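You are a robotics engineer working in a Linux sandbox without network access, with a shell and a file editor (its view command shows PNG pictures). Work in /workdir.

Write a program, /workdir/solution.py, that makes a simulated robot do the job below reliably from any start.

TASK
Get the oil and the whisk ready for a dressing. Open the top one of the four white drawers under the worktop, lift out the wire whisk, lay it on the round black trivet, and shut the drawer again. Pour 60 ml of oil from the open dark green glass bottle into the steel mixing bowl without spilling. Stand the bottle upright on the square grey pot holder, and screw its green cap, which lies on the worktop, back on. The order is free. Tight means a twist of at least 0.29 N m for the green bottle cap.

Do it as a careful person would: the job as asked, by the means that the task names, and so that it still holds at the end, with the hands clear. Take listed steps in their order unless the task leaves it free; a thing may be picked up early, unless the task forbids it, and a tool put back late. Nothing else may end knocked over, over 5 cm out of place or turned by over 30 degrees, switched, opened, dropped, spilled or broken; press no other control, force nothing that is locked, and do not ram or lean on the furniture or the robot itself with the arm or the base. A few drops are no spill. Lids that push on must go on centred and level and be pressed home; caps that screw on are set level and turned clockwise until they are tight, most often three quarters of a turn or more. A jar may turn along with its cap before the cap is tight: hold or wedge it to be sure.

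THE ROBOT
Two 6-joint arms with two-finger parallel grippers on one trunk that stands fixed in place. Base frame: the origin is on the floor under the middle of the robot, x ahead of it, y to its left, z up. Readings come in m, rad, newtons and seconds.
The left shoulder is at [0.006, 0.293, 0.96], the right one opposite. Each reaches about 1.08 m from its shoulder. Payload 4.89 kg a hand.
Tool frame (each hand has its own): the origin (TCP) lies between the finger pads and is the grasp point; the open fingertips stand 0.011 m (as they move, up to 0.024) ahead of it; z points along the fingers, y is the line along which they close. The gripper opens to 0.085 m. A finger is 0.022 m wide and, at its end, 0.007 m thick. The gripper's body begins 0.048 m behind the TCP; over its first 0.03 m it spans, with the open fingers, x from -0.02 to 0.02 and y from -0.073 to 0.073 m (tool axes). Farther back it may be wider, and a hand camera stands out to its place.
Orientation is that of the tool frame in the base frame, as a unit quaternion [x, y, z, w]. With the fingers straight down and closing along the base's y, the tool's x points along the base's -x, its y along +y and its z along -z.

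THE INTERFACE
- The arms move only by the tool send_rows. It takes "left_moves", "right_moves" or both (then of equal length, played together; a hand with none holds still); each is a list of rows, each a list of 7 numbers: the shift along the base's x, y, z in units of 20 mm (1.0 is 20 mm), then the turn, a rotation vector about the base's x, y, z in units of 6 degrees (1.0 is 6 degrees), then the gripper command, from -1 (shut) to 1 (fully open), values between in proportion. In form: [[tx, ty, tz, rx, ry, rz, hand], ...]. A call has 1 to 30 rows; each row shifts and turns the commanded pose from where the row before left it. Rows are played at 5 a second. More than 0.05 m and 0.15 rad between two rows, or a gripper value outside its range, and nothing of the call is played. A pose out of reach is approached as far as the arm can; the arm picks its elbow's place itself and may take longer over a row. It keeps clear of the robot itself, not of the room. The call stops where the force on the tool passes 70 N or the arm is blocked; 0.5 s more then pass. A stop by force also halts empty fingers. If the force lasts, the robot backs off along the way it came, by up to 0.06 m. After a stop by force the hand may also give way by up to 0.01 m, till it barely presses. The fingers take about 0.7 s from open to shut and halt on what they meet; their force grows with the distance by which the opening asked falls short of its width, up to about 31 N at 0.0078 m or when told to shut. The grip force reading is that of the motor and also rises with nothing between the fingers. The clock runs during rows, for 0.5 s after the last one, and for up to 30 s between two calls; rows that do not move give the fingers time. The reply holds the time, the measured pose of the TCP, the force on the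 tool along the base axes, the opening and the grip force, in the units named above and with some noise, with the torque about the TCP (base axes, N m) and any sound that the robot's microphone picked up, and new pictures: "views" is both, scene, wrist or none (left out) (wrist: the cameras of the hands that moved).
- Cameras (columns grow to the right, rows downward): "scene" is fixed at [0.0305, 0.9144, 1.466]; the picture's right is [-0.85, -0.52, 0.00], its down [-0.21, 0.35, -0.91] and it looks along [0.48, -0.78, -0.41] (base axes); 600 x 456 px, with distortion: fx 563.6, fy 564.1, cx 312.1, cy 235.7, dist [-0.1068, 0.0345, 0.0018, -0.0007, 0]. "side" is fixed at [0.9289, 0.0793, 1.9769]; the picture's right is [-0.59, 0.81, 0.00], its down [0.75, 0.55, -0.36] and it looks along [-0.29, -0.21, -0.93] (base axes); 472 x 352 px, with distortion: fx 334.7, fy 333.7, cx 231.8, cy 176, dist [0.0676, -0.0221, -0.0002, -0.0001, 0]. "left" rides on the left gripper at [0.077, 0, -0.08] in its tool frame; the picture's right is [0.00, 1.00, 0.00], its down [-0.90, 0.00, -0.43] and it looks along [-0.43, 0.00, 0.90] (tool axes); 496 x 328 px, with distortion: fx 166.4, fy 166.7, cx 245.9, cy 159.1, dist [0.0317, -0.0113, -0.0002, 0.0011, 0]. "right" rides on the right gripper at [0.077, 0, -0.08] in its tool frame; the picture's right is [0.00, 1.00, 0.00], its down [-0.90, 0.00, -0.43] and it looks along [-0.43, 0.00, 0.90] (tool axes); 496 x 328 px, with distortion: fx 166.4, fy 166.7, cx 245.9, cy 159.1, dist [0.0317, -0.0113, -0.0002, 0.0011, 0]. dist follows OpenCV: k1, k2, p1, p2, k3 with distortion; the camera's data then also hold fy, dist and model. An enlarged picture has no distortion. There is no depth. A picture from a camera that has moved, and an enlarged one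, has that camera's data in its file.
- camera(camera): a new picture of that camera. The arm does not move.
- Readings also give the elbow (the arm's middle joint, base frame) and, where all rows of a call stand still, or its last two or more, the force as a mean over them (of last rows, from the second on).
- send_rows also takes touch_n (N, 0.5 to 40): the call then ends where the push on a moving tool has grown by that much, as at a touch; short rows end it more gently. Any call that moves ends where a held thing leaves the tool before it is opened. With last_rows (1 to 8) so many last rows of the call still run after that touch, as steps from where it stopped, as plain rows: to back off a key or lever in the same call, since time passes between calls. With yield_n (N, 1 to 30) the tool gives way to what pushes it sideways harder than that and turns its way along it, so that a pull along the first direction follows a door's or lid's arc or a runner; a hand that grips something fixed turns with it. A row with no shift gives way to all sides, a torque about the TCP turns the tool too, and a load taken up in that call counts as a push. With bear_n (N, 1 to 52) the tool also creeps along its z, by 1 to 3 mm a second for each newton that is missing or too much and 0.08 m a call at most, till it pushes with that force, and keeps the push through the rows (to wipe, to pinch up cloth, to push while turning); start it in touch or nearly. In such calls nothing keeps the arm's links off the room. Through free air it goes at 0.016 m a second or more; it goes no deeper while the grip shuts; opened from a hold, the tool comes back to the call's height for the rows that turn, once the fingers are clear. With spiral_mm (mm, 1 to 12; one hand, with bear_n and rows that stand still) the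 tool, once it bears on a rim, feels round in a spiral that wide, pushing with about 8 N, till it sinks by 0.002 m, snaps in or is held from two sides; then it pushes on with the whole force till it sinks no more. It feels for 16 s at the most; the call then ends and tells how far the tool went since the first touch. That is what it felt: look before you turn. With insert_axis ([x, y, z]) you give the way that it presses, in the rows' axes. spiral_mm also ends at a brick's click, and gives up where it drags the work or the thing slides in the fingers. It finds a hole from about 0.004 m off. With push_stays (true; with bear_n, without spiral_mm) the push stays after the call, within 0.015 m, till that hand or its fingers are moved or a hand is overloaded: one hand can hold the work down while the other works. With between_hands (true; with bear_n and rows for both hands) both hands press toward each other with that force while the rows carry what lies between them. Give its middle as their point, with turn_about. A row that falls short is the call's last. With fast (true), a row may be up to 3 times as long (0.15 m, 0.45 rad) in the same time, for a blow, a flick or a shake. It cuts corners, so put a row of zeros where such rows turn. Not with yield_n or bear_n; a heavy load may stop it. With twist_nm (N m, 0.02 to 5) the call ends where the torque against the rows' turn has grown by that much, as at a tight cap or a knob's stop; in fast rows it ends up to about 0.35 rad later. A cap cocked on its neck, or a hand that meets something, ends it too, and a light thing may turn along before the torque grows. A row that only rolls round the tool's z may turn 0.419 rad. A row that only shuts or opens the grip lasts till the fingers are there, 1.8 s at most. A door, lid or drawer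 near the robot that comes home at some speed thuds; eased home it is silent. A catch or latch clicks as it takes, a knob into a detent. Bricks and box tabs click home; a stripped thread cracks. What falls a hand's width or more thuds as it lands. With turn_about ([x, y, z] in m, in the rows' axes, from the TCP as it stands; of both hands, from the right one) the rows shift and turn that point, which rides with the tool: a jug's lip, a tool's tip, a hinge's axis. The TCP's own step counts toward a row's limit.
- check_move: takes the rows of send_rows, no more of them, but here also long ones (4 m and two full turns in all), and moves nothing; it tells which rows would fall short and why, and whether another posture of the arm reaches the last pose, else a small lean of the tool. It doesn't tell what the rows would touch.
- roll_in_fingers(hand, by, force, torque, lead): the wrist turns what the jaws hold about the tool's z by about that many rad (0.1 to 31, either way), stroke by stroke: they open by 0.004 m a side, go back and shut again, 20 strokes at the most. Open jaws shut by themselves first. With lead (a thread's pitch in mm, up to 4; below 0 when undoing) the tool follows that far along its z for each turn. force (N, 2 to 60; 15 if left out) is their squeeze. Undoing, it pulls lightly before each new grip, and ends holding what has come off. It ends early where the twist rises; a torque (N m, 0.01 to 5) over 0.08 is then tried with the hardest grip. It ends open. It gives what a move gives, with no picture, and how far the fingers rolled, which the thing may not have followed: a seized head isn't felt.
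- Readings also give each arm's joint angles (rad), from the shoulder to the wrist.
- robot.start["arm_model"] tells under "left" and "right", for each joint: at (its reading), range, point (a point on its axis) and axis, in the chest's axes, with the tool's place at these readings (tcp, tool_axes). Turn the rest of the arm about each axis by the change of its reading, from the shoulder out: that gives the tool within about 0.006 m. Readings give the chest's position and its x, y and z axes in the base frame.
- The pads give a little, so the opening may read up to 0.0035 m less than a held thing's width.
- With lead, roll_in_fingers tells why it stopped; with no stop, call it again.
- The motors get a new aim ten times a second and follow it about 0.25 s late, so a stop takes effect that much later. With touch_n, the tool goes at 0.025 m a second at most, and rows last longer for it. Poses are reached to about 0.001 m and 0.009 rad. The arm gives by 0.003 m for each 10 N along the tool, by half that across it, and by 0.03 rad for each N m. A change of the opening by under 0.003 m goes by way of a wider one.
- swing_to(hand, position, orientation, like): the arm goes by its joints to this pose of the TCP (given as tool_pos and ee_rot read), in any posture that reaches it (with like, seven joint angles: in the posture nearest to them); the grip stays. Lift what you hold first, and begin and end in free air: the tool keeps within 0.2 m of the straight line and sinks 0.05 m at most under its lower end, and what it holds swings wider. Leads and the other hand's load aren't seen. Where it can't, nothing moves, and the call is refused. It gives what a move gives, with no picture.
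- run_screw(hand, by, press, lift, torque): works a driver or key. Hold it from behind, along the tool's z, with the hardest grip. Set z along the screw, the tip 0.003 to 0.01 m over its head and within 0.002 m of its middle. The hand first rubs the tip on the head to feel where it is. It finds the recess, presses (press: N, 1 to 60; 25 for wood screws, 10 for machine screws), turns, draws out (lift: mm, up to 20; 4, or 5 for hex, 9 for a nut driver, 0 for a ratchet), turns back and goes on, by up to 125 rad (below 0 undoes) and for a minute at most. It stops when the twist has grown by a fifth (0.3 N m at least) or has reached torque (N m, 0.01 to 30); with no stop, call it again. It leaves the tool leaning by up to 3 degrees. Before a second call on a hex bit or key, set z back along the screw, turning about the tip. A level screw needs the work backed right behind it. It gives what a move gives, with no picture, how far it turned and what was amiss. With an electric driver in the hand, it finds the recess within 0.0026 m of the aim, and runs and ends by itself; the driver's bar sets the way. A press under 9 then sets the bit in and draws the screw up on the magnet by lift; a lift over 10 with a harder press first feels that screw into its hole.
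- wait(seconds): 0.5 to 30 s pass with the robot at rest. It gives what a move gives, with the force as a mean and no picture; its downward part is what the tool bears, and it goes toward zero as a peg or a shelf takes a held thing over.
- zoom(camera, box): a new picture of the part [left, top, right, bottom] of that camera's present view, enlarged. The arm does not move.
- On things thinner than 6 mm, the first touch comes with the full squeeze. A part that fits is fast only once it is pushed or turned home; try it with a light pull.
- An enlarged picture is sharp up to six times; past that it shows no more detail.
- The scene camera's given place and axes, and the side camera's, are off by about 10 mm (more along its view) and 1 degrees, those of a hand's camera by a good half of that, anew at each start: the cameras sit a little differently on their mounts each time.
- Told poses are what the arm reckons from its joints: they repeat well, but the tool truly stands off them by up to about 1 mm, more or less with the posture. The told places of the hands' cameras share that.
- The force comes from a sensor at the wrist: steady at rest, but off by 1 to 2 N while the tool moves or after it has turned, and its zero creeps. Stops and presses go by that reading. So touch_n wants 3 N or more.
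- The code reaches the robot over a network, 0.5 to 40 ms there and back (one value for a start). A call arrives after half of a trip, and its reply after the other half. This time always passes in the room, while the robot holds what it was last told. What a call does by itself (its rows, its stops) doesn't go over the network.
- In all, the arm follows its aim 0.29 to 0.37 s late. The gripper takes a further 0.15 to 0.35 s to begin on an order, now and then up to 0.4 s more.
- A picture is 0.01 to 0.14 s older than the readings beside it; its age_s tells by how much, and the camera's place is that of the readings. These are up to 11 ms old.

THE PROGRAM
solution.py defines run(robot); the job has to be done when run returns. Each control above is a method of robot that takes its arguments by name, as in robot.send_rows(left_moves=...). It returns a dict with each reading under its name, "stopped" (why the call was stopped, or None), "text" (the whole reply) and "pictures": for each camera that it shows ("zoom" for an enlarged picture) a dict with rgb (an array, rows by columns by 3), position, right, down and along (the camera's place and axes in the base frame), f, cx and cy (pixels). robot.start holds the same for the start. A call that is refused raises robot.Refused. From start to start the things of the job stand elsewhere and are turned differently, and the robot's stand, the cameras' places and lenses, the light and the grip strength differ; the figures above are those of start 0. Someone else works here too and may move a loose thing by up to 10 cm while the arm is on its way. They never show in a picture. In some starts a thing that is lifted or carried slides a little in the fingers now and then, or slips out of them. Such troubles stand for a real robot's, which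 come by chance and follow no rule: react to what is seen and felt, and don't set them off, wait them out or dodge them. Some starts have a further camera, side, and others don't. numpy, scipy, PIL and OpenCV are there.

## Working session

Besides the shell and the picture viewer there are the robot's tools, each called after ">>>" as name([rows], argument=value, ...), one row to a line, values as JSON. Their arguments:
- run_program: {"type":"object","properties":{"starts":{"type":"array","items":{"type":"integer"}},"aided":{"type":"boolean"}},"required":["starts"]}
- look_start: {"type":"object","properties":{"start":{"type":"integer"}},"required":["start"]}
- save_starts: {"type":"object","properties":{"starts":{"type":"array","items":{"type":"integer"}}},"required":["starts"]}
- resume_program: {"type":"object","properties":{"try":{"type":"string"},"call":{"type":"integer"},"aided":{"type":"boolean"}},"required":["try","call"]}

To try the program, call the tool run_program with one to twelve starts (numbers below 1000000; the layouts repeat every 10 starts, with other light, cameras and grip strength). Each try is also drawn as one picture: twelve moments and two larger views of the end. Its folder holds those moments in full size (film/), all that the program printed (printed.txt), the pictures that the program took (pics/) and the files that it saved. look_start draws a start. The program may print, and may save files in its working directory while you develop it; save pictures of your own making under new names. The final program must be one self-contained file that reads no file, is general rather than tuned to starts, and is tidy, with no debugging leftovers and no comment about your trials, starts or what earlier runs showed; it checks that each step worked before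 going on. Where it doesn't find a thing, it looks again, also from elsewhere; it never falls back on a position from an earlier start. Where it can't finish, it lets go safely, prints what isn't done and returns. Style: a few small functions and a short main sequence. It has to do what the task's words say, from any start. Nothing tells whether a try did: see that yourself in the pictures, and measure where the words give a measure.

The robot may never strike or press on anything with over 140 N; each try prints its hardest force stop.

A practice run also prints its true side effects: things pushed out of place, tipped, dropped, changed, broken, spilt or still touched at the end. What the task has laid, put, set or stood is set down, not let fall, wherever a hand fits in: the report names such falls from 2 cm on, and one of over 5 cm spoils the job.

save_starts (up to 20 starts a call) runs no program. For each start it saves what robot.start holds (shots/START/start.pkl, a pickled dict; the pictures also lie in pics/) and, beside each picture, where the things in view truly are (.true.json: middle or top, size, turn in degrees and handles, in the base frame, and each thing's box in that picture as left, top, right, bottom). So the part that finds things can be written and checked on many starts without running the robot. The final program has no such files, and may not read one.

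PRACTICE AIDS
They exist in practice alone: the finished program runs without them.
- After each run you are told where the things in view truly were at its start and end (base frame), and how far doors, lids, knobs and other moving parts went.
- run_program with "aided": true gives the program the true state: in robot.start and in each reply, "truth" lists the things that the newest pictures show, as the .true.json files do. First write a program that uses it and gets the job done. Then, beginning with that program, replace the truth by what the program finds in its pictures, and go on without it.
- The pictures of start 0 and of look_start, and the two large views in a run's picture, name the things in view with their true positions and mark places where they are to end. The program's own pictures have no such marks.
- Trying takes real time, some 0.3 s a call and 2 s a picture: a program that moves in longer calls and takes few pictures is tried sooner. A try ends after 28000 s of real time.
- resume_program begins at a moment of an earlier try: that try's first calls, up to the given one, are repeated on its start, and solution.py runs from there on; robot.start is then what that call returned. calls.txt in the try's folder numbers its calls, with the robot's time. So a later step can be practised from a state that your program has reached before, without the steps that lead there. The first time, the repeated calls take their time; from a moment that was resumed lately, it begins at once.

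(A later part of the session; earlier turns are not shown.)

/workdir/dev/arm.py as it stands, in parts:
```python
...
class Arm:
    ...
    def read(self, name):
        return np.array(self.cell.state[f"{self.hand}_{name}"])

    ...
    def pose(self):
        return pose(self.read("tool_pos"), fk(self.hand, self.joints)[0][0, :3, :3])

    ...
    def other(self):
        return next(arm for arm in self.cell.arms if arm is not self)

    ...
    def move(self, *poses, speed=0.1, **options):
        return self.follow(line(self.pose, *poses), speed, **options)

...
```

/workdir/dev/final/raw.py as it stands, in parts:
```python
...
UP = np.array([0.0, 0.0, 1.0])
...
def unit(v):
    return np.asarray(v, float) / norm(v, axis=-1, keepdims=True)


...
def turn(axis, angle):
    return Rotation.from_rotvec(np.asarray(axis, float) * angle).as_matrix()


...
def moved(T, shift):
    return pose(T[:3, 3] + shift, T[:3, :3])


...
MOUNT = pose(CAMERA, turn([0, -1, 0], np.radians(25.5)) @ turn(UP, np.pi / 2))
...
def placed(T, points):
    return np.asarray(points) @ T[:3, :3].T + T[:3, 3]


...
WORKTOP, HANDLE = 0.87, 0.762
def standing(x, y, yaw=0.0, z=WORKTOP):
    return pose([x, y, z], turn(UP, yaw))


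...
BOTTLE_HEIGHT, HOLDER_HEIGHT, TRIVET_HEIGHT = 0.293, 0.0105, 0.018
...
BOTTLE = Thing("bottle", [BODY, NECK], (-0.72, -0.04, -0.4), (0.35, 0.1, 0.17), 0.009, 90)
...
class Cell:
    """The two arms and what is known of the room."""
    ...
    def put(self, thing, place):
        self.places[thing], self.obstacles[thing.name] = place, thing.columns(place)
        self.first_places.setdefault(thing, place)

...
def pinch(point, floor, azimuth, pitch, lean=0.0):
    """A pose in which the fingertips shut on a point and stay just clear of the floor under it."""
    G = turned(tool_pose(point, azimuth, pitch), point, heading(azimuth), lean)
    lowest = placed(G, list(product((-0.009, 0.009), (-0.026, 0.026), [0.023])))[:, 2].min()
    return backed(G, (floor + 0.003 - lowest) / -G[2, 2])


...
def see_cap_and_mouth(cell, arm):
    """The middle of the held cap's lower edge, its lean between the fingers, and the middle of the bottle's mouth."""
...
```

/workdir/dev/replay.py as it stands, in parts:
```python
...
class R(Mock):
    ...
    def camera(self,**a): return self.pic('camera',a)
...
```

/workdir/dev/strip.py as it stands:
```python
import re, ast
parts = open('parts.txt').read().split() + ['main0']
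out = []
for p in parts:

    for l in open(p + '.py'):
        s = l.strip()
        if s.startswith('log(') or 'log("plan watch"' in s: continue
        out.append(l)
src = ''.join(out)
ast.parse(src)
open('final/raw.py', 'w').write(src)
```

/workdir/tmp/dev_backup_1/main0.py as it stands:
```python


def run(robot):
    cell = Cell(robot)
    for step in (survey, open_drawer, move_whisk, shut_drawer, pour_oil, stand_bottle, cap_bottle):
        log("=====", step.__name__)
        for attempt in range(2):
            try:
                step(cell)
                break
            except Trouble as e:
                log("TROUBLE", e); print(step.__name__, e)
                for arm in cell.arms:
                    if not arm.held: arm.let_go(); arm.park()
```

>>> resume_program(try="027_start168", call=246, aided=true)

```text
start 168: the program crashed; ended at 297 s after 0 calls; force stops 0; side effects: olive oil is still touched; olive oil/cap is still touched; picture: runs/028_start168/film.png
truly, at the start (base frame, m): top worktop drawer middle [0.758, -0.258, 0.746], slid to 0.0 (shut 0.0, open 0.475); trivet middle [0.579, -0.231, 0.879], turned 162.0 degrees; olive oil bottle middle [0.957, 0.04, 1.016], turned 70.0 degrees; steel mixing bowl middle [0.969, -0.24, 0.922], turned 122.0 degrees; pot holder middle [0.756, -0.092, 0.876], turned -135.0 degrees
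truly, at the end (base frame, m): top worktop drawer middle [0.758, -0.258, 0.746], slid to -0.0 (shut 0.0, open 0.475); whisk middle [0.592, -0.23, 0.913], turned 1.0 degrees; trivet middle [0.579, -0.231, 0.879], turned 162.0 degrees; olive oil bottle middle [0.756, -0.082, 1.026], turned 81.0 degrees; steel mixing bowl middle [0.969, -0.24, 0.922], turned 122.0 degrees; pot holder middle [0.756, -0.092, 0.876], turned -135.0 degrees; green bottle cap middle [0.755, -0.081, 1.22], turned -79.0 degrees; tomato slice middle [0.798, -0.402, 0.877], turned -36.0 degrees; tomato slice middle [0.832, -0.403, 0.887], turned 144.0 degrees; tomato slice middle [0.847, -0.406, 0.882], turned 17.0 degrees; tomato slice middle [0.786, -0.421, 0.882], turned 111.0 degrees; clear plastic bowl middle [0.82, -0.431, 0.906], turned -135.0 degrees; tomato slice middle [0.79, -0.436, 0.887], turned 35.0 degrees; tomato slice middle [0.856, -0.426, 0.877], turned 127.0 degrees; tomato slice middle [0.839, -0.455, 0.887], turned -10.0 degrees; tomato slice middle [0.807, -0.464, 0.877], turned 158.0 degrees
truly, parts that move: top worktop drawer slides from 0 (shut) to 475 (open) mm: 0 at the start, 0 to 336.3 on the way, -0 at the end; second worktop drawer slides from 0 (shut) to 475 (open) mm: 0 at the start, 0 to 0 on the way, 0 at the end; third worktop drawer slides from 0 (shut) to 475 (open) mm: 0 at the start, 0 to 0 on the way, 0 at the end; oven temperature dial turns from 0 (shut) to 280 (open) degrees: 0 at the start, 0 to 0 on the way, 0 at the end; oven timer dial turns from 0 (shut) to 300 (open) degrees: 0 at the start, 0 to 0 on the way, 0 at the end
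Traceback (most recent call last):
  File "solution.py", line 1680, in run
    cell = Cell(robot); arm = cell.arms[1]
  File "solution.py", line 853, in __init__
    self.arms = [Arm(self, "left"), Arm(self, "right")]
                 ~~~^^^^^^^^^^^^^^
  File "solution.py", line 632, in __init__
    self.told_mount = inv(self.pose) @ View(cell.robot.start["pictures"][hand]).frame
                                            ~~~~~~~~~~~~~~~~~~~~~~~~~~~~^^^^^^
KeyError: 'left'
```

```bash
cd /workdir/dev; cat > e10.py <<'EOF'


def resumed(robot):
    robot.start["pictures"] = {h: robot.camera(camera=h)["pictures"][h] for h in ("left", "right")}
    cell = Cell(robot); arm = cell.arms[1]
    arm.mount = pose(MOUNT[:3, 3] + [0.004, 0.0028, -0.0064], turn([0.0068, -0.007, -0.0028], 1) @ MOUNT[:3, :3])
    arm.opening = arm.other.opening = 0; arm.held = "cap"; arm.hold = pinch(0.012 * UP, 0, 0, np.radians(56))
    cell.put(BOTTLE, standing(0.756, -0.082, 0, WORKTOP + HOLDER_HEIGHT))
    return cell, arm


def run(robot):
    cell, arm = resumed(robot)
    cap, lean, mouth = see_cap_and_mouth(cell, arm)
    on_rim = moved(arm.pose, mouth - cap); a = unit(arm.pose[:3, 2] * [1, 1, 0]); b = np.cross(UP, a)
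    print("cap in tool", placed(inv(arm.pose), cap), "aim", mouth - cap, lean)
    for v in (-2, -1, 0, 1, 2):
        row = []
        for u in range(-5, 4):
            T = moved(on_rim, (u * a + v * b) / 1000)
            arm.move(moved(arm.pose, (0.004 + (on_rim - arm.pose)[2, 3]) * UP), moved(T, 0.004 * UP), speed=0.03)
            felt = arm.move(moved(T, -0.006 * UP), speed=0.008, touch_n=4)
            row.append("%s%4.1f/%2.0fN" % (" " if felt else "*", 1000 * (on_rim - arm.pose)[2, 3], arm.read("force")[2]))
        print(v, *row)
EOF
./mk e10
```

```text
(no output)
```

>>> resume_program(try="027_start168", call=246)

```text
start 168: the program crashed; ended at 298 s after 5 calls; force stops 0; side effects: olive oil is still touched; olive oil/cap is still touched; picture: runs/029_start168/film.png
truly, at the start (base frame, m): top worktop drawer middle [0.758, -0.258, 0.746], slid to 0.0 (shut 0.0, open 0.475); trivet middle [0.579, -0.231, 0.879], turned 162.0 degrees; olive oil bottle middle [0.957, 0.04, 1.016], turned 70.0 degrees; steel mixing bowl middle [0.969, -0.24, 0.922], turned 122.0 degrees; pot holder middle [0.756, -0.092, 0.876], turned -135.0 degrees
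truly, at the end (base frame, m): top worktop drawer middle [0.758, -0.258, 0.746], slid to -0.0 (shut 0.0, open 0.475); whisk middle [0.592, -0.23, 0.913], turned 1.0 degrees; trivet middle [0.579, -0.231, 0.879], turned 162.0 degrees; olive oil bottle middle [0.756, -0.082, 1.026], turned 81.0 degrees; steel mixing bowl middle [0.969, -0.24, 0.922], turned 122.0 degrees; pot holder middle [0.756, -0.092, 0.876], turned -135.0 degrees; green bottle cap middle [0.755, -0.081, 1.22], turned -79.0 degrees; tomato slice middle [0.798, -0.402, 0.877], turned -36.0 degrees; tomato slice middle [0.832, -0.403, 0.887], turned 144.0 degrees; tomato slice middle [0.847, -0.406, 0.882], turned 17.0 degrees; tomato slice middle [0.786, -0.421, 0.882], turned 111.0 degrees; clear plastic bowl middle [0.82, -0.431, 0.906], turned -135.0 degrees; tomato slice middle [0.79, -0.436, 0.887], turned 35.0 degrees; tomato slice middle [0.856, -0.426, 0.877], turned 127.0 degrees; tomato slice middle [0.839, -0.455, 0.887], turned -10.0 degrees; tomato slice middle [0.807, -0.464, 0.877], turned 158.0 degrees
truly, parts that move: top worktop drawer slides from 0 (shut) to 475 (open) mm: 0 at the start, 0 to 0 on the way, -0 at the end
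Traceback (most recent call last):
  File "solution.py", line 1690, in run
    cap, lean, mouth = see_cap_and_mouth(cell, arm)
                       ~~~~~~~~~~~~~~~~~^^^^^^^^^^^
  File "solution.py", line 1584, in see_cap_and_mouth
    raise Trouble("the cap and the bottle's mouth don't show clearly")
<run_path>.Trouble: the cap and the bottle's mouth don't show clearly
```

```bash
cd /workdir/dev; ls; cat parts.txt; cat mk; cat e10.py; wc -l *.py final/raw.py; cat ../runs/029_start168/log.txt | tail -30
```

```text
arm.py
bottle0.py
cap.py
cell.py
cmp.py
counter.py
d1.py
d2.py
d3.py
dbg.py
drawer.py
drawer0.py
e10.py
e2.py
e3.py
e4.py
e6.py
e7.py
e8.py
e9.py
ed.py
errs.py
final
fit.py
fr.py
kin.py
lg
lib.py
main0.py
mk
mkdata.py
mkw.py
mock.py
mock2.py
mocks
motion.py
mount.py
oil.py
old
parts.txt
pl
plans
replay.py
strip.py
stubs.py
stubs_cap.py
survey.py
t.py
t2.py
t3.py
t4.py
tcap.py
th.py
things.py
tp.py
view.py
w1.py
w2.py
wrap.py
kin motion view fit mount counter things arm cell survey drawer oil cap
#!/bin/bash
cd /workdir/dev; cat $(for p in $(cat parts.txt) dbg ${@:-main0}; do echo $p.py; done) > ../solution.py


def resumed(robot):
    robot.start["pictures"] = {h: robot.camera(camera=h)["pictures"][h] for h in ("left", "right")}
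    cell = Cell(robot); arm = cell.arms[1]
    arm.mount = pose(MOUNT[:3, 3] + [0.004, 0.0028, -0.0064], turn([0.0068, -0.007, -0.0028], 1) @ MOUNT[:3, :3])
    arm.opening = arm.other.opening = 0; arm.held = "cap"; arm.hold = pinch(0.012 * UP, 0, 0, np.radians(56))
    cell.put(BOTTLE, standing(0.756, -0.082, 0, WORKTOP + HOLDER_HEIGHT))
    return cell, arm


def run(robot):
    cell, arm = resumed(robot)
    cap, lean, mouth = see_cap_and_mouth(cell, arm)
    on_rim = moved(arm.pose, mouth - cap); a = unit(arm.pose[:3, 2] * [1, 1, 0]); b = np.cross(UP, a)
    print("cap in tool", placed(inv(arm.pose), cap), "aim", mouth - cap, lean)
    for v in (-2, -1, 0, 1, 2):
        row = []
        for u in range(-5, 4):
            T = moved(on_rim, (u * a + v * b) / 1000)
            arm.move(moved(arm.pose, (0.004 + (on_rim - arm.pose)[2, 3]) * UP), moved(T, 0.004 * UP), speed=0.03)
            felt = arm.move(moved(T, -0.006 * UP), speed=0.008, touch_n=4)
            row.append("%s%4.1f/%2.0fN" % (" " if felt else "*", 1000 * (on_rim - arm.pose)[2, 3], arm.read("force")[2]))
        print(v, *row)
   223 arm.py
    55 bottle0.py
   181 cap.py
   143 cell.py
     9 cmp.py
    45 counter.py
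    20 d1.py
    12 d2.py
    12 d3.py
    30 dbg.py
   191 drawer.py
    19 drawer0.py
    24 e10.py
    32 e2.py
    29 e3.py
    49 e4.py
    16 e6.py
    37 e7.py
    14 e8.py
    24 e9.py
     9 ed.py
    17 errs.py
   107 fit.py
    20 fr.py
   108 kin.py
   140 lib.py
    40 main0.py
    14 mkdata.py
    14 mkw.py
    31 mock.py
    74 mock2.py
   122 motion.py
    26 mount.py
   241 oil.py
    26 replay.py
    12 strip.py
    11 stubs.py
    11 stubs_cap.py
    48 survey.py
    15 t.py
    32 t2.py
     9 t3.py
    16 t4.py
    17 tcap.py
    19 th.py
   136 things.py
    15 tp.py
    75 view.py
   200 w1.py
   237 w2.py
    22 wrap.py
  1665 final/raw.py
  4694 total
#1 297.8 wait l 0 [0.743, -0.0836, 1.236] [2.4, -1.9, -2.3] [0.27, 0.05, 0.28] 0.0333 
expected [ 0.7639 -0.0827  0.9859] [ 0.756  -0.082   1.1735]
#2 zoom right [200 169 283 224]
#3 zoom right [198 273 281 328]
capfit 0.17158522 [ 0.7612 -0.0869  0.9839] mouth 0.0 [ 0.7408 -0.0972  1.1735] -4
```

```bash
cd /workdir/dev; cat cap.py
```

```text
# ---- Step: the cap ---------------------------------------------------------------------------------------------------

CAP_BALLS = np.array([[0, 0, 0.011, 0.018]])
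CAP_GRIPS = {pitch: np.array([pinch(0.012 * UP, 0, azimuth, np.radians(pitch)) for azimuth in AZIMUTHS])
             for pitch in (90, 80, 70, 62, 56, 50)}
TURNING_GRIPS = [backed(tool_pose(0.011 * UP, azimuth, pitch), 0.02) for azimuth in (0, np.pi) for pitch in AZIMUTHS]
SPINS = np.array([standing(0, 0, yaw, 0) for yaw in AZIMUTHS])
ON_BACK = pose(0.022 * UP, turn([0, 1, 0], np.pi))
CAP_RIMS, MOUTH_RIMS = solid((0.01645, 0), (0.01615, 0.0219)), solid((0.0136, 0), (0.0106, 0))
TIGHT = 0.5  # N m


def cap_picks(cell, B):
    """For each arm and pitch of the hand, the best grip on the cap, with the bottle standing at B."""
    picks, C = [], cell.places[CAP]
    for arm, (pitch, grips) in product(cell.arms, CAP_GRIPS.items()):
        options = dict(ignore=["cap", "pot holder", "worktop", "bottle"], extra=BOTTLE.columns(B),
                       other=arm.other.resting, load=NO_LOAD, opening=0.055)
        eases = np.minimum(arm.eases(C @ grips, **options), arm.eases(moved(C, 0.06 * UP) @ grips, **options))
        tips = np.array([placed(C @ grip, [[0, -0.032, 0.02], [0, 0.032, 0.02]]) for grip in grips])
        costs = 100 * np.maximum(0, 0.005 - distance_to(cell.obstacles["pot holder"][0], tips).min(1))
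        scores = [merit(ease, 0.03, cost) for ease, cost in zip(eases, costs)]
        picks += ranked((score, arm, pitch, grip) for score, grip in zip(scores, grips))[:1]
    return picks


def cap_plans(B, picks):
    """Ways for one hand to pick the cap and turn it, from an azimuth by a sweep, while the other holds the bottle."""
    for (score, arm, pitch, pick), grip in product(picks, BODY_GRIPS):
        helper, way_in, empty = arm.other, [level_back(B @ grip, 0.075), B @ grip], dict(load=NO_LOAD, opening=OPEN)
        steady = helper.ease(way_in, ignore=["bottle", "pot holder", "cap"], other=arm.resting, **empty)
        if steady > 0.003:
            overs = [pose(B[:3, 3] + (BOTTLE_HEIGHT + z) * UP) @ CAP_GRIPS[pitch] for z in (-0.022, 0.035)]
            options = dict(ignore=["bottle"], other=helper.swept(way_in, **empty), load=NO_LOAD, opening=0.05)
            eases = np.min([arm.eases(poses, **options) for poses in overs], 0)
            for k, count in product(range(len(AZIMUTHS)), (4, 6, 9, 12)):
                ease = min(steady, eases[k - np.arange(count + 1)].min())
                cost = 100 / pitch - 0.5 * np.log(count)
                yield score ** 0.5 * merit(ease, 0.025, cost), arm, pick, grip, AZIMUTHS[k], AZIMUTHS[count]


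def take_cap(cell, arm, grip, cap=CAP):
    arm.go(moved(cell.places[cap] @ grip, 0.06 * UP))
    cell.confirm(cap)
    G, arm.opening, arm.hold = cell.places[cap] @ grip, 0.055, grip
    arm.seize("cap", [moved(G, 0.035 * UP), G], (0.029, 0.036), [moved(G, 0.05 * UP)], carried(grip, CAP_BALLS))


def hollowness(views, C):
    """Above zero if the end of the cap that is its top in this pose shows open, below zero if it shows closed."""
    rim, inside = (placed(C, ring(radius, 0.0217)) for radius in (0.0148, 0.009))
    facing = [view for view in views if unit(view.eye - C[:3, 3]) @ C[:3, 2] > 0.25]
    shades = [np.median(view.sample(rim, view.light) - view.sample(inside, view.light)) for view in facing]
    return np.nansum(np.subtract(shades, 0.25))


def turning_eases(holds, poses):
    """For each arm and grip, how comfortably it takes the cap from, or brings it to, each of these poses."""
    options = dict(ignore=["cap", "pot holder", "clutter"], opening=0.055)
    eases = [[arm.eases(pose(z * UP) @ poses @ grip, **options) for arm, grip in holds] for z in (0, 0.06)]
    return np.min(eases, 0) - 0.006


def turn_cap_over(cell, cap, lies):
    """Stand the cap, which lies in any of these poses, where it first was; or lay it so that a second grip can."""
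    holds, ends = list(product(cell.arms, TURNING_GRIPS)), cell.first_places[CAP] @ np.vstack([SPINS, SPINS @ ON_SIDE])
    taken = turning_eases(holds, cell.places[cap] @ lies)
    stood, laid = np.hsplit(turning_eases(holds, ends), 2)
    onward = np.minimum(laid, stood.max(1, keepdims=True)).max(0)
    scores = np.minimum(taken.max(1, keepdims=True), np.hstack([stood, np.minimum(laid, onward)]))
    options = ((row.max(), *hold, lies[first.argmax()], ends[row.argmax()])
               for row, hold, first in zip(scores * np.repeat([1, 0.2], len(SPINS)), holds, taken))
    arm, grip, lie, end = best(options, "turn the cap over")
    take_cap(cell, arm, lie @ grip, cap)
    arm.go(moved(end @ grip, 0.04 * UP))
    arm.set_down(end @ grip)
    arm.let_go()
    cell.put(CAP, cell.first_places[CAP])
    arm.park()


def right_cap(cell):
    """Find the cap; if it lies on its side or its back, turn it over till its open end is down."""
    for _ in range(5):
        if not cell.seek(CAP, cell.free):
            cell.put(CAP, cell.locate(LYING_CAP))
        C = cell.places[CAP]
        views, feet = cell.views(CAP, C), cell.around(C, 0.02, 0.005)
        flat, lying = (sum(cap.find([view], cell.front, feet)[0] for view in views) for cap in (CAP, LYING_CAP))
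        log("lie", round(flat, 2), round(lying, 2), round(hollowness(views, C), 2))
        if lying > 1.4 * flat:
            _, place = cell.spot(LYING_CAP, C)
            cell.put(LYING_CAP, place)
            lie = min(ON_SIDE, ON_SIDE @ ON_BACK, key=lambda lie: hollowness(views, place @ lie))
            turn_cap_over(cell, LYING_CAP, [lie])
        elif hollowness(views, C) > 0:
            turn_cap_over(cell, CAP, SPINS @ ON_BACK)
        else:
            return
    raise Trouble("the cap doesn't come to stand")


def see_cap_and_mouth(cell, arm):
    """The middle of the held cap's lower edge, its lean between the fingers, and the middle of the bottle's mouth."""
    cell.call("wait", seconds=0.5)
    cap, mouth = (arm.pose @ inv(arm.hold))[:3, 3], cell.places[BOTTLE][:3, 3] + BOTTLE_HEIGHT * UP
    log("expected", cap, mouth)
    region = solid((0.028, -0.005), (0.028, 0.025))
    cap_view, mouth_view = (arm.look(point + region, blanked=False) for point in (cap, mouth))
    cap, _ = find_circles(cap_view, cap, CAP_RIMS, (0.008, 0.008, 0.007))
    leaning = ((*find_circles(cap_view, cap, CAP_RIMS @ turn(arm.pose[:3, 1], -lean), [0.003] * 3), lean)
               for lean in np.radians(range(-16, 17, 4)))
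    cap, cap_fit, lean = max(leaning, key=itemgetter(1))
    mouth, mouth_fit = find_circles(mouth_view, mouth, MOUTH_RIMS, (0.014, 0.014, 0))
    log("capfit", cap_fit, cap, "mouth", mouth_fit, mouth, round(np.degrees(lean)))
    if min(cap_fit, mouth_fit) < 0.45:
        raise Trouble("the cap and the bottle's mouth don't show clearly")
    return cap, lean, mouth


def seat_cap(cell, arm):
    """Lower the cap level over the neck, feeling round for it if it bears on the rim; give a point on its axis."""
    cap, lean, mouth = see_cap_and_mouth(cell, arm)
    on_rim, in_hand = moved(turned(arm.pose, cap, arm.pose[:3, 1], -lean), mouth - cap), placed(inv(arm.pose), cap)
    for height in (0.01, 0.006):
        arm.move(moved(on_rim, height * UP), speed=0.04)
    arm.move(moved(on_rim, -0.02 * UP), speed=0.008, touch_n=4)
    sunk = lambda: (on_rim - arm.pose)[2, 3]
    log("sunk", sunk())
    if sunk() < 0.01:
        cell.call("send_rows", **{arm.hand + "_moves": [arm.row()] * 5}, bear_n=8, spiral_mm=5, insert_axis=[0, 0, -1])
        log("sunk", sunk(), (arm.pose - on_rim)[:2, 3])
    if sunk() < 0.01:
        arm.move(moved(on_rim, 0.035 * UP), speed=0.04)
        raise Trouble("the cap doesn't go over the neck")
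    arm.origin = []
    return placed(arm.pose, in_hand)


def screw_cap(arm, axis, sweep):
    """Turn the cap clockwise, stroke by stroke, till the twist stops two strokes running; give the whole turn."""
    seat, angle, total, stopped = arm.pose, 0.0, 0.0, False
    helix = lambda a, b: [moved(turned(seat, axis, UP, -t), -0.0007 * t * UP) for t in np.linspace(a, b, 12)]
    while total < 4 * np.pi:
        arm.grip(0.05)
        arm.move(*helix(angle, 0), speed=0.24)
        arm.grip(0)
        again, parts = stopped, np.linspace(0, sweep, int(sweep / 0.5) + 2)
        speed = 0.04 if again else 0.1
        stopped = any(arm.follow(helix(a, b), speed, twist_nm=TIGHT) for a, b in zip(parts, parts[1:]))
        angle = -difference(seat, arm.pose)[1][2]
        total += max(angle, 0.05)
        log("stroke", angle, total, stopped)
        if stopped and again and angle < 0.3:
            return total
    raise Trouble("the cap doesn't tighten")


def cap_bottle(cell):
    """Stand the bottle on the pot holder, hold it there with one hand and screw the cap on with the other."""
    stand_bottle(cell)
    right_cap(cell)
    B = cell.places[BOTTLE]
    arm, pick, grip, azimuth, sweep = best(cap_plans(B, cap_picks(cell, B)), "screw the cap on")
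    log("plan pitch", round(np.degrees(np.arcsin(-pick[2, 2]))), "off", round(1000 * norm((B - cell.places[HOLDER])[:2, 3])))
    take_cap(cell, arm, pick)
    arm.hoist(pose(B[:3, 3] + (BOTTLE_HEIGHT + 0.035) * UP, turn(UP, azimuth - yaw_of(pick))) @ pick)
    arm.other.seize("bottle", reach_bottle(cell, arm.other, grip), BODY_WIDTHS)
    axis = seat_cap(cell, arm)
    total = screw_cap(arm, axis, sweep)
    for hand in (arm, arm.other):
        hand.let_go()
        log(hand.look(axis + solid((0.04, -0.04), (0.04, 0.04)), blanked=False) and "")
    log(truth(cell).get('green bottle cap'), truth(cell).get('olive oil bottle'))
    cell.put(BOTTLE, cell.places[BOTTLE])
    for hand in (arm, arm.other):
        hand.park()
    if total < 4:
        raise Trouble("the cap stuck early")
```

```bash
cd /workdir/dev; python3 strip.py; cmp final/raw.py old/v027/solution.py && echo same; sed -n 236,275p ../runs/027_start168/calls.txt | cut -c1-220; cat mount.py fr.py dbg.py
```

```text
same
236 275.9 s send_rows
237 277.3 s send_rows
238 279.0 s send_rows
239 283.9 s send_rows
240 287.4 s send_rows
241 287.4 s camera
242 288.8 s send_rows
243 288.9 s camera
244 293.6 s send_rows
245 295.7 s send_rows
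246 296.7 s wait
247 296.8 s zoom
248 296.8 s zoom
249 300.5 s send_rows
250 301.5 s send_rows
251 304.0 s send_rows
252 321.2 s send_rows
253 323.1 s send_rows
254 324.3 s send_rows
255 326.0 s send_rows
256 330.1 s send_rows
257 336.2 s send_rows
258 337.2 s send_rows
259 342.0 s send_rows
260 343.5 s send_rows
261 344.7 s send_rows
262 348.6 s send_rows
263 350.1 s send_rows
264 351.1 s send_rows
265 352.2 s send_rows
266 352.2 s zoom
267 352.2 s zoom
268 352.6 s zoom
269 352.7 s zoom
270 352.9 s zoom
271 352.9 s zoom
272 357.9 s send_rows
273 357.9 s camera
274 357.9 s zoom
275 361.3 s send_rows


# ---- The camera's mount ----------------------------------------------------------------------------------------------

# Edges of one open finger that the hand's camera sees, each by its two ends in the tool's frame.
GRIPPER_EDGES = np.reshape([[10.1, 43.53, 8.23, 10.32, 48.54, 8.03], [-5, 43, 10.83, 5, 43, 10.83],
                            [-11.29, 42.98, -24, -11.43, 43.05, 3], [6.99, 56.28, -12.02, 6.94, 56.35, -22.02],
                            [7.13, 61.5, -31.9, 7.11, 65.52, -33.33], [11.95, 73.93, -45.15, 11.82, 72.4, -58.38],
                            [10.08, 10.31, -49.1, 10.06, 14.81, -49.1]], (-1, 2, 3)) / 1000


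def find_mount(whole, halves):
    """Where the camera truly sits on the hand, from the outline of the open gripper, and how well that fits."""
    mount = lambda x: MOUNT @ pose(x[:3], turn(x[3:], 1))

    def gripper(x):
        seems = whole.frame @ inv(mount(x))
        return [placed(seems, edge[::side] * [1, side, 1]) for side in (-1, 1) for edge in GRIPPER_EDGES]

    shifted = lambda shift: gripper([*shift, 0, 0, 0])
    shifts = [search([whole], [-whole.light], shifted, [0, 0, z], [0.007, 0.007, 0.003])
              for z in np.linspace(-0.016, 0.016, 5)]
    shift, _ = max(shifts, key=itemgetter(1))
    x, _ = search(halves, [-half.light for half in halves], gripper, [*shift, 0, 0, 0], [0.0004] * 3 + [0.005] * 3)
    x, share = fit(halves, gripper, x, [0.004] * 3 + [0.02] * 3)
    return mount(x), share
import glob,json,numpy as np,cv2,sys
from PIL import Image
np.set_printoptions(precision=4,suppress=True,linewidth=170)
exec(open('/workdir/dev/final/raw.py').read())
class Run:
    def __init__(s,run):
        d=f'/workdir/runs/{run}/'; C=[l.split() for l in open(d+'calls.txt')]; P=[c for c in C if c[3] in('zoom','camera')]
        fs=[f for f in sorted(glob.glob(d+'pics/*.png')) if '/000' not in f]; s.m={int(c[0]):f for c,f in zip(P,fs)}; s.waits=[int(c[0]) for c in C if c[3]=='wait']
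        s.seats=[w for w in s.waits if w+2 in s.m and w+1 in s.m and w+3 not in s.m]
        s.told,s.mount={},{}
        for h,n in (('left',3),('right',8)):
            s.told[h]=MOUNT; s.mount[h],sh=find_mount(s.view(n),[s.view(n+1),s.view(n+2)])
    def view(s,n,h=None):
        p=json.load(open(s.m[n][:-3]+'json')); p['rgb']=np.array(Image.open(s.m[n]).convert('RGB'))
        return View(p) if h is None else View(p,inv(s.told[h])@s.mount[h])
def dots(v,*sets):
    im=cv2.resize(np.uint8(255*(v.rgb/255)**.6),None,fx=1,fy=1)
    for P in sets:
        for x,y in v.pixels(P): cv2.circle(im,(int(round(x)),int(round(y))),1,(255,255,0),-1)
    return im


import pickle, json, time
_logf=open('log.txt','w')
def log(*a,**k): print(*a,file=_logf,flush=True)
np.set_printoptions(precision=4,suppress=True,linewidth=170)
_call = Cell.call
LOG = []
def _logged(self, control, **a):
    t = time.time()
    r = _call(self, control, **a)
    LOG.append(1)
    if r.get('pictures'):
        pickle.dump({'pictures': r['pictures'], 'args': a, 'state': {k: v for k, v in self.state.items() if k != 'pictures'}}, open(f'call{len(LOG):03d}.pkl', 'wb'))
    if control in ('zoom', 'camera'):
        log(f'#{len(LOG)}', control, a.get('camera'), np.round(a.get('box', [])))
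        return r
    h = self.last = a.get('hand') or ('left' if 'left_moves' in a else 'right' if 'right_moves' in a else getattr(self,'last','left'))
    extra = [l for l in r['text'].split('\n') if not l.startswith(('time_s', 'left_', 'right_', 'chest', 'left joints', 'right joints'))]
    log(f'#{len(LOG)}', r.get('time_s'), control[:4], h[0], len(a.get(h + '_moves', [])), *[r.get(f'{h}_{k}') for k in ('tool_pos', 'force', 'wrist_torque', 'width')], r['stopped'] or '', *extra, flush=True)
    return r
Cell.call = _logged
TRUTH = {}
def truth(cell):
    for t in cell.state.get('truth', []): TRUTH[t['name']] = t
    return TRUTH
def true_front(T):
    d = T['top worktop drawer']; a = -unit(d['axis']); h = np.array(d['handles'][0]) + a * d['now']
    return pose(h * [1, 1, 0], np.column_stack([a, np.cross(UP, a), UP]))
MOCK=False
```

```bash
cd /workdir/dev; cat arm.py main0.py; cat fit.py
```

```text
# ---- An arm ----------------------------------------------------------------------------------------------------------


class Arm:
    """Moves, looks and grips. It notes what it holds and how, where that came from, and the way out of the grip."""

    def __init__(self, cell, hand):
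        self.cell, self.hand, self.mount = cell, hand, MOUNT
        self.opening, self.spread, self.way_out = OPEN, OPEN, []
        self.held, self.hold, self.load, self.origin, self.vacated = None, None, NO_LOAD, [], []
        self.told_mount = inv(self.pose) @ View(cell.robot.start["pictures"][hand]).frame

    def read(self, name):
        return np.array(self.cell.state[f"{self.hand}_{name}"])

    @property
    def joints(self):
        return np.delete(self.read("joint angles"), 2)

    @property
    def pose(self):
        return pose(self.read("tool_pos"), fk(self.hand, self.joints)[0][0, :3, :3])

    @property
    def other(self):
        return next(arm for arm in self.cell.arms if arm is not self)

    def balls(self, q, load=None, opening=None):
        """Centres, for each posture, and radii of balls that cover the arm, the hand and its load."""
        T, links = fk(self.hand, q)
        opening = max(self.opening, self.read("width")) if opening is None else opening
        tool = np.vstack([hand_balls(opening), self.load if load is None else load])
        centres = [np.linspace(links[:, a], links[:, b], n, axis=1) for a, b, n, _ in LINKS]
        centres.append(T[:, None, :3, 3] + np.einsum("nij,kj->nki", T[:, :3, :3], tool[:, :3]))
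        return np.concatenate(centres, 1), np.concatenate([[r] * n for _, _, n, r in LINKS] + [tool[:, 3]])

    def swept(self, poses=None, **shape):
        """The same balls in one list, for the arm as it stands or for all of these poses."""
        centres, radii = self.balls(self.joints if poses is None else ik(self.hand, poses), **shape)
        return centres.reshape(-1, 3), np.tile(radii, len(centres))

    def clearances(self, q, ignore=(), extra=(), other=None, **shape):
        """For each posture the gap to the room and to the other arm, as it stands or as the given balls."""
        centres, radii = self.balls(q, **shape)
        theirs, sizes = other or self.other.swept()
        obstacles = dict(self.cell.obstacles, extra=extra)
        gaps = [distance_to(part, centres) for name in obstacles if name not in ignore for part in obstacles[name]]
        gaps.append((cdist(centres.reshape(-1, 3), theirs) - sizes - 0.01).min(1).reshape(len(centres), -1))
        return np.min(gaps - radii, (0, 2))

    def eases(self, poses, **options):
        """How comfortably the arm takes each pose, in metres to spare; below zero where it can't."""
        q = ik(self.hand, poses)
        return np.nan_to_num(np.minimum(self.clearances(q, **options), 0.005 + 0.1 * leeway(q)), nan=-1.0)

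    def ease(self, poses, **options):
        """The same for passing through them all."""
        q = ik(self.hand, poses)
        return self.eases(poses, **options).min() if np.abs(np.diff(q, axis=0, prepend=q[:1])).max() < 1.2 else -1.0

    def row(self, shift=(0, 0, 0), spin=(0, 0, 0)):
        return np.r_[np.array(shift) / 0.02, np.degrees(spin) / 6, 2 * self.opening / OPEN - 1].tolist()

    def play(self, rows, **options):
        """Send the rows; tell whether the touch or twist that was asked for ended them."""
        for k in range(0, len(rows), 30):
            reply = self.cell.call("send_rows", **{self.hand + "_moves": rows[k:k + 30]}, **options)
            felt = "asked" in (reply["stopped"] or "")
            if self.held and self.read("width") < 0.003:
                lost, self.held, self.load, self.origin, self.way_out = self.held, None, NO_LOAD, [], []
                raise Trouble(f"the {lost} slipped out of the {self.hand} hand")
            if reply["stopped"] and not felt or "out of reach" in reply["text"]:
                raise Trouble(f"the {self.hand} arm fell short: {reply['stopped'] or 'out of reach'}")
            if felt:
                return True
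        return False

    def follow(self, path, speed, **options):
        stops = paced(path, speed)
        return self.play([self.row(*difference(A, B)) for A, B in zip(stops, stops[1:])], **options)

    def move(self, *poses, speed=0.1, **options):
        return self.follow(line(self.pose, *poses), speed, **options)

    def grip(self, opening):
        self.opening = opening
        self.play([self.row()])
        return float(self.read("width"))

    def routes(self, goal, upright=False, hoist=False):
        """Paths of poses to the goal that keep off the room and the other arm, the more direct ones first."""
        start, end = self.joints, ik(self.hand, goal)[0]
        if np.isnan(end).any():
            return
        first, last = self.clearances(np.array([start, end])) - 0.002
        rng = np.random.default_rng(0)
        for spread in np.linspace(0, 1, 400) if last > -0.01 else ():
            if upright:
                path = upright_path(self.hand, self.pose, goal, rng, spread)
            else:
                path = joint_path(self.hand, start, end, rng, spread)
            if hoist:
                path = hoisted(path, self.cell.front, rng, spread)
            q = ik(self.hand, path[1:])
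            if np.abs(np.diff(q, axis=0, prepend=[start])).max() < 0.5:
                needed = np.minimum(first + 0.03 * np.abs(q - start).max(1), last + 0.03 * np.abs(q - end).max(1))
                if np.all(self.clearances(q) >= np.minimum(needed, 0.04 - 0.025 * spread)):
                    yield [self.pose, *path[1:]]

    def go(self, *goals, upright=False):
        """Go to the first of the poses to which there is a clear way."""
        path = next((path for goal in goals[:6] for path in self.routes(goal, upright)), None)
        if not path:
            raise NoWay(f"the {self.hand} arm finds no clear way")
        return self.follow(path, 0.12 if self.held else 0.24)

    def hoist(self, goal):
        """Take a small thing up to the goal; if possible level, and by a short way that stays over the worktop."""
        path = next(chain(self.routes(goal, upright=True, hoist=True), self.routes(goal, hoist=True)), None)
        return self.follow(path, 0.12) if path else self.go(goal)

    def lookouts(self):
        """Poses, up and back, from which the camera overlooks the worktop."""
        at = mirrored(self.hand, pose([0.42, -0.3, 1.36]))[:3, 3]
        x, y, z = placed(self.cell.front, [0.2, 0.22, WORKTOP]) - at
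        azimuth, pitch = np.arctan2(y, x), np.arctan2(-z, np.hypot(x, y))
        poses = [tool_pose(at, share * azimuth, pitch + 0.6 - 0.5 * share) for share in (1, 0.8, 0.5, 0)]
        return [T for T in poses if np.isfinite(ik(self.hand, T)).all()]

    @property
    def resting(self):
        return self.swept(self.lookouts()[0], load=NO_LOAD)

    def park(self):
        self.go(*self.lookouts())
        if self.opening < OPEN:
            self.grip(OPEN)

    def viewpoints(self, points, distances, elevations, azimuths=range(-180, 180, 10), other=None, screens=None):
        """The best poses from which the points show past the other arm; early distances and elevations count more."""
        target, goals, costs, screens = np.mean(points, 0), [], [], screens or self.other.swept()
        choices = product(enumerate(distances), enumerate(np.radians(elevations)), np.radians(azimuths))
        for (i, distance), (j, elevation), azimuth in choices:
            T = tool_pose([0, 0, 0], azimuth, elevation + 0.14)
            sight = tool_pose([0, 0, 0], azimuth, elevation)[:3, 2]
            hidden = behind(target - distance * sight, points, *screens).mean()
            for roll in np.radians([0, -40, 40, -80, 80]):
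                goals.append(turned(moved(T, target - distance * sight - T[:3, :3] @ CAMERA), target, sight, roll))
                costs.append(0.6 * (i + j) + 10 * hidden if hidden < 0.35 else np.nan)
        q = ik(self.hand, goals)
        costs = costs + norm((q - self.joints) * [1, 1, 0.7, 0.5, 0.5, 0.4], axis=1)
        order = np.argsort(costs)[:np.isfinite(costs).sum()]
        return list(islice((goals[k] for k in order if self.clearances(q[k], other=other) > 0.03), 6))

    def picture(self, box=None):
        if box is None:
            picture = self.cell.call("camera", camera=self.hand)["pictures"][self.hand]
        else:
            picture = self.cell.call("zoom", camera=self.hand, box=[int(b) for b in box])["pictures"]["zoom"]
        return View(picture, inv(self.told_mount) @ self.mount)

    def lens(self):
        """The camera's model as it stands now, without a new picture."""
        view = View(self.cell.robot.start["pictures"][self.hand])
        view.frame = self.pose @ self.mount
        return view

    def screens(self):
        """Centres and radii of balls round what stands in the camera's way."""
        own, (centres, radii) = np.vstack([hand_balls(self.read("width"))[1:], self.load]), self.other.swept()
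        return np.vstack([placed(self.pose, own[:, :3]), centres]), np.concatenate([own[:, 3], radii])

    def sees(self, points):
        lens = self.lens()
        return np.mean(lens.shows(points) & ~behind(lens.eye, points, *self.screens())) > 0.4

    def look(self, points, blanked=True):
        """A picture enlarged on the points, with the arms blanked out."""
        lens = self.lens()
        size = np.array(lens.rgb.shape[1::-1])
        pixels = np.clip(lens.pixels(points).reshape(-1, 2), 0, size)
        half = size * max(np.max(np.ptp(pixels, axis=0) / size) / 2, 1 / 12)
        middle = np.clip((pixels.max(0) + pixels.min(0)) / 2, half, size - half)
        view = self.picture([*middle - half, *middle + half] if half[0] < 0.45 * size[0] else None)
        if blanked:
            view.blank(*self.screens(), norm(points - view.eye, axis=-1).mean())
        return view

    def seize(self, name, way_in, widths, lift=(), load=NO_LOAD):
        """Feel the way in, shut the fingers on a thing, check its width and lift it."""
        self.way_out, self.spread = [inv(way_in[-1]) @ T for T in way_in[-2::-1]], self.opening
        if self.move(*way_in, speed=0.025, touch_n=10) or not widths[0] < self.grip(0) < widths[1]:
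            raise Trouble(f"the {self.hand} hand missed the {name}")
        self.held, self.load = name, load
        self.vacated = self.cell.obstacles.pop(name, [])
        if len(lift):
            self.origin = [way_in[-1], *lift]
            self.move(*lift, speed=0.07)

    def set_down(self, goal):
        """Lower what is held towards the goal, and past it if need be, till it is borne."""
        if not self.move(goal, moved(goal, -0.05 * UP), speed=0.014, touch_n=5):
            raise Trouble(f"nothing bears the {self.held}")

    def let_go(self):
        """Open the fingers and draw back the way they came in."""
        if self.held:
            self.cell.obstacles.setdefault(self.held, self.vacated)
        way_out, self.held, self.load, self.origin, self.way_out = self.way_out, None, NO_LOAD, [], []
        if way_out:
            self.grip(self.spread)
            self.move(*[self.pose @ T for T in way_out])

    def put_back(self):
        """Return what is carried to where it was taken."""
        if self.origin:
            self.go(self.origin[-1], upright=True)
            self.move(*self.origin[:0:-1], speed=0.07)
            self.set_down(self.origin[0])
        self.let_go()
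        self.park()


# ---- The job ---------------------------------------------------------------------------------------------------------


def recover(cell, keep):
    """Let go of what stands by itself, put back what is carried unless it is to be kept, and take the hands clear."""
    arms = sorted(cell.arms, key=lambda arm: len(arm.origin))
    for action, arm in product((Arm.let_go, Arm.put_back, Arm.park), arms):
        if not arm.origin or action is Arm.put_back and arm.held not in keep:
            try:
                action(arm)
            except Exception as trouble:
                print(f"{action.__name__}: {trouble}")


def attempt(cell, step, times=5):
    """Do a step, anew after trouble of any kind; tell whether it worked."""
    for left in reversed(range(times)):
        try:
            log("=====", step.__name__)
            step(cell)
            return True
        except Exception as trouble:
            log("TROUBLE", trouble if isinstance(trouble, Trouble) else __import__("traceback").format_exc())
            print(f"{step.__name__}: {trouble}")
            recover(cell, ("whisk", "bottle") if left else ())
    return False


def run(robot):
    cell = Cell(robot)
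    seen = attempt(cell, survey, 2)
    done = {"whisk on the trivet": seen and attempt(cell, open_drawer) and attempt(cell, move_whisk),
            "drawer shut": not cell.drawn or attempt(cell, shut_drawer),
            "60 ml of oil in the bowl": seen and attempt(cell, pour_oil),
            "cap screwed tight": seen and attempt(cell, cap_bottle),
            "bottle on the pot holder": seen and attempt(cell, stand_bottle)}
    missing = ", ".join(goal for goal in done if not done[goal])
    print(f"Not done: {missing}." if missing else "Done.", f"The bowl shows about {cell.poured:.0f} ml of oil.")


# ---- Fitting shapes to pictures --------------------------------------------------------------------------------------


def outline(view, parts):
    """Points along the silhouette of convex parts, as weights of their corners, with its normals in the picture.

    A part of two corners is a single edge, with the outside on its left.
    """
    flat = view.pixels(np.vstack(parts))
    ends = np.cumsum([len(part) for part in parts])
    weights, normals, owners, hulls = [], [], [], []
    for k, end in enumerate(ends):
        first = end - len(parts[k])
        hull = first + cv2.convexHull(flat[first:end].astype(np.float32), returnPoints=False)[:, 0]
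        a, b = (hull, np.roll(hull, -1)) if end - first > 2 else np.array([[first], [first + 1]])
        along = np.concatenate([[0], np.cumsum(norm(flat[b] - flat[a], axis=1))])
        count = int(np.clip(along[-1] / 2, 4, 300))
        share, side = np.modf(np.interp((np.arange(count) + 0.3) / count * along[-1], along, np.arange(len(along))))
        side, out = side.astype(int), unit((flat[b] - flat[a] + 1e-9) @ [[0, -1], [1, 0]])
        ones = np.eye(ends[-1])
        weights.append((1 - share)[:, None] * ones[a[side]] + share[:, None] * ones[b[side]])
        normals.append(out[side])
        owners += [k] * count
        hulls.append((out, np.sum(out * flat[a], 1)))
    weights, normals = np.vstack(weights), np.vstack(normals)
    free = np.ones(len(weights), bool)
    for k, (out, offsets) in enumerate(hulls):
        if len(out) > 2:
            free &= (np.array(owners) == k) | ((weights @ flat @ out.T - offsets).max(1) > 1)
    return weights[free], normals[free]


def edges_across(view, pixels, normals, reach):
    """How far along each normal the clearest edge lies, and how clear it is."""
    steps = np.arange(-reach - 2, reach + 2.1, 0.25)
    at = (pixels[:, None] + steps[:, None] * normals[:, None]).astype(np.float32)
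    profiles = cv2.remap(view.rgb, at, None, cv2.INTER_LINEAR, borderValue=[np.nan] * 3)
    inside = np.isfinite(profiles).all((1, 2))
    profiles = np.nan_to_num(profiles) * inside[:, None, None]
    profiles = profiles / np.sqrt(profiles.mean(1, keepdims=True) + 10)
    slopes = 4 * norm(ndimage.gaussian_filter(profiles, (1.2, 3, 0), order=(0, 1, 0), mode="nearest"), axis=2)
    peaks = (slopes >= np.roll(slopes, 1, 1)) & (slopes >= np.roll(slopes, -1, 1)) & (np.abs(steps) <= reach)
    best = (slopes * peaks * np.exp(-0.5 * (steps / (reach + 2)) ** 2)).argmax(1)
    before, peak, after = (slopes[np.arange(len(best)), best + k] * (best > 0) for k in (-1, 0, 1))
    return steps[best] + 0.125 * (after - before) / (2 * peak - before - after + 1e-9), np.clip(peak / 0.6 - 0.3, 0, 1)


def traced(view, shape, values, doubt):
    """The visible silhouette: its pixels, its normals and how the pixels shift with each value."""
    parts = shape(values)
    weights, normals = outline(view, parts)
    seen = view.shows(weights @ np.vstack(parts))
    nudged = [np.vstack(shape(values + 0.01 * step)) for step in [0, *np.diag(doubt)]]
    pixels, *others = (view.pixels(weights[seen] @ corners) for corners in nudged)
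    return pixels, normals[seen], 100 * np.stack(others - pixels, -1)


def search(views, marks, shape, values, doubt):
    """The values, within twice the doubt, for which the marks fall off most across the silhouette, and by how much."""
    rng = np.random.default_rng(0)
    for spread in (2, 0.7, 0.2):
        tries, falls = rng.uniform(-spread, spread, (1200, len(values))), [np.zeros((1200, 1))]
        for view, mark in zip(views, marks):
            pixels, normals, shifts = traced(view, shape, np.array(values), doubt)
            if len(pixels):
                width = 1 + 0.05 * spread * norm(shifts) / len(pixels) ** 0.5
                slopes = np.dstack(np.gradient(blur(np.nan_to_num(mark), width))[::-1])
                at = (pixels + np.moveaxis(shifts @ tries.T, 2, 0)).astype(np.float32)
                slopes = cv2.remap(slopes, at, None, cv2.INTER_LINEAR)
                falls.append(np.tanh(-5 * width * np.einsum("tni,ni->tn", slopes, normals)))
        scores = np.hstack(falls).mean(1)
        values = values + doubt * tries[scores.argmax()]
    return values, scores.max()


def fit(views, shape, start, doubt):
    """The values for which the shape's silhouette lies on the pictures' edges, and the share of it that does."""
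    start, doubt = np.array(start, float), np.array(doubt, float)
    values = start
    for reach in (3, 3, 2, 2):
        traces = [traced(view, shape, values, doubt) for view in views]
        slopes = np.vstack([np.einsum("ni,nij->nj", normals, shifts) for _, normals, shifts in traces])
        if len(slopes) < 12:
            return values, 0.0
        offsets, clarity = np.hstack([edges_across(view, pixels, normals, reach)
                                      for view, (pixels, normals, _) in zip(views, traces) if len(pixels)])
        step = np.zeros(len(values))
        for scale in (reach / 2, reach / 4, reach / 4):
            trust = clarity / (scale + (offsets - slopes @ step) ** 2 / scale) ** 2
            pull = slopes.T @ (trust * offsets) - (values - start) / doubt
            step = np.linalg.solve(slopes.T * trust @ slopes + np.eye(len(step)), pull)
        values = values + doubt * step
    return values, np.mean(clarity * (np.abs(offsets - slopes @ step) < 1.2))


def find_circles(view, near, circles, reach):
    """The centre, within reach of the given one, that lays level circles on the picture's edges, and how well."""
    image = blur(np.sqrt(view.rgb), 1)
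    across = norm(near - view.eye) / view.focal[0] * 1.5 * unit(circles * [1, 1, 0])
    for reach, step in ((reach, 0.0005), (np.minimum(reach, 0.0012), 0.00015)):
        centres = near + np.array(list(product(*(np.arange(-r, r + 1e-9, step) for r in reach))))
        inner, outer = (view.sample(centres[:, None] + circles + side * across, image) for side in (-1, 1))
        scores = np.nan_to_num(np.tanh(norm(outer - inner, axis=2))).mean(1)
        near = centres[scores.argmax()]
    return near, scores.max()
```

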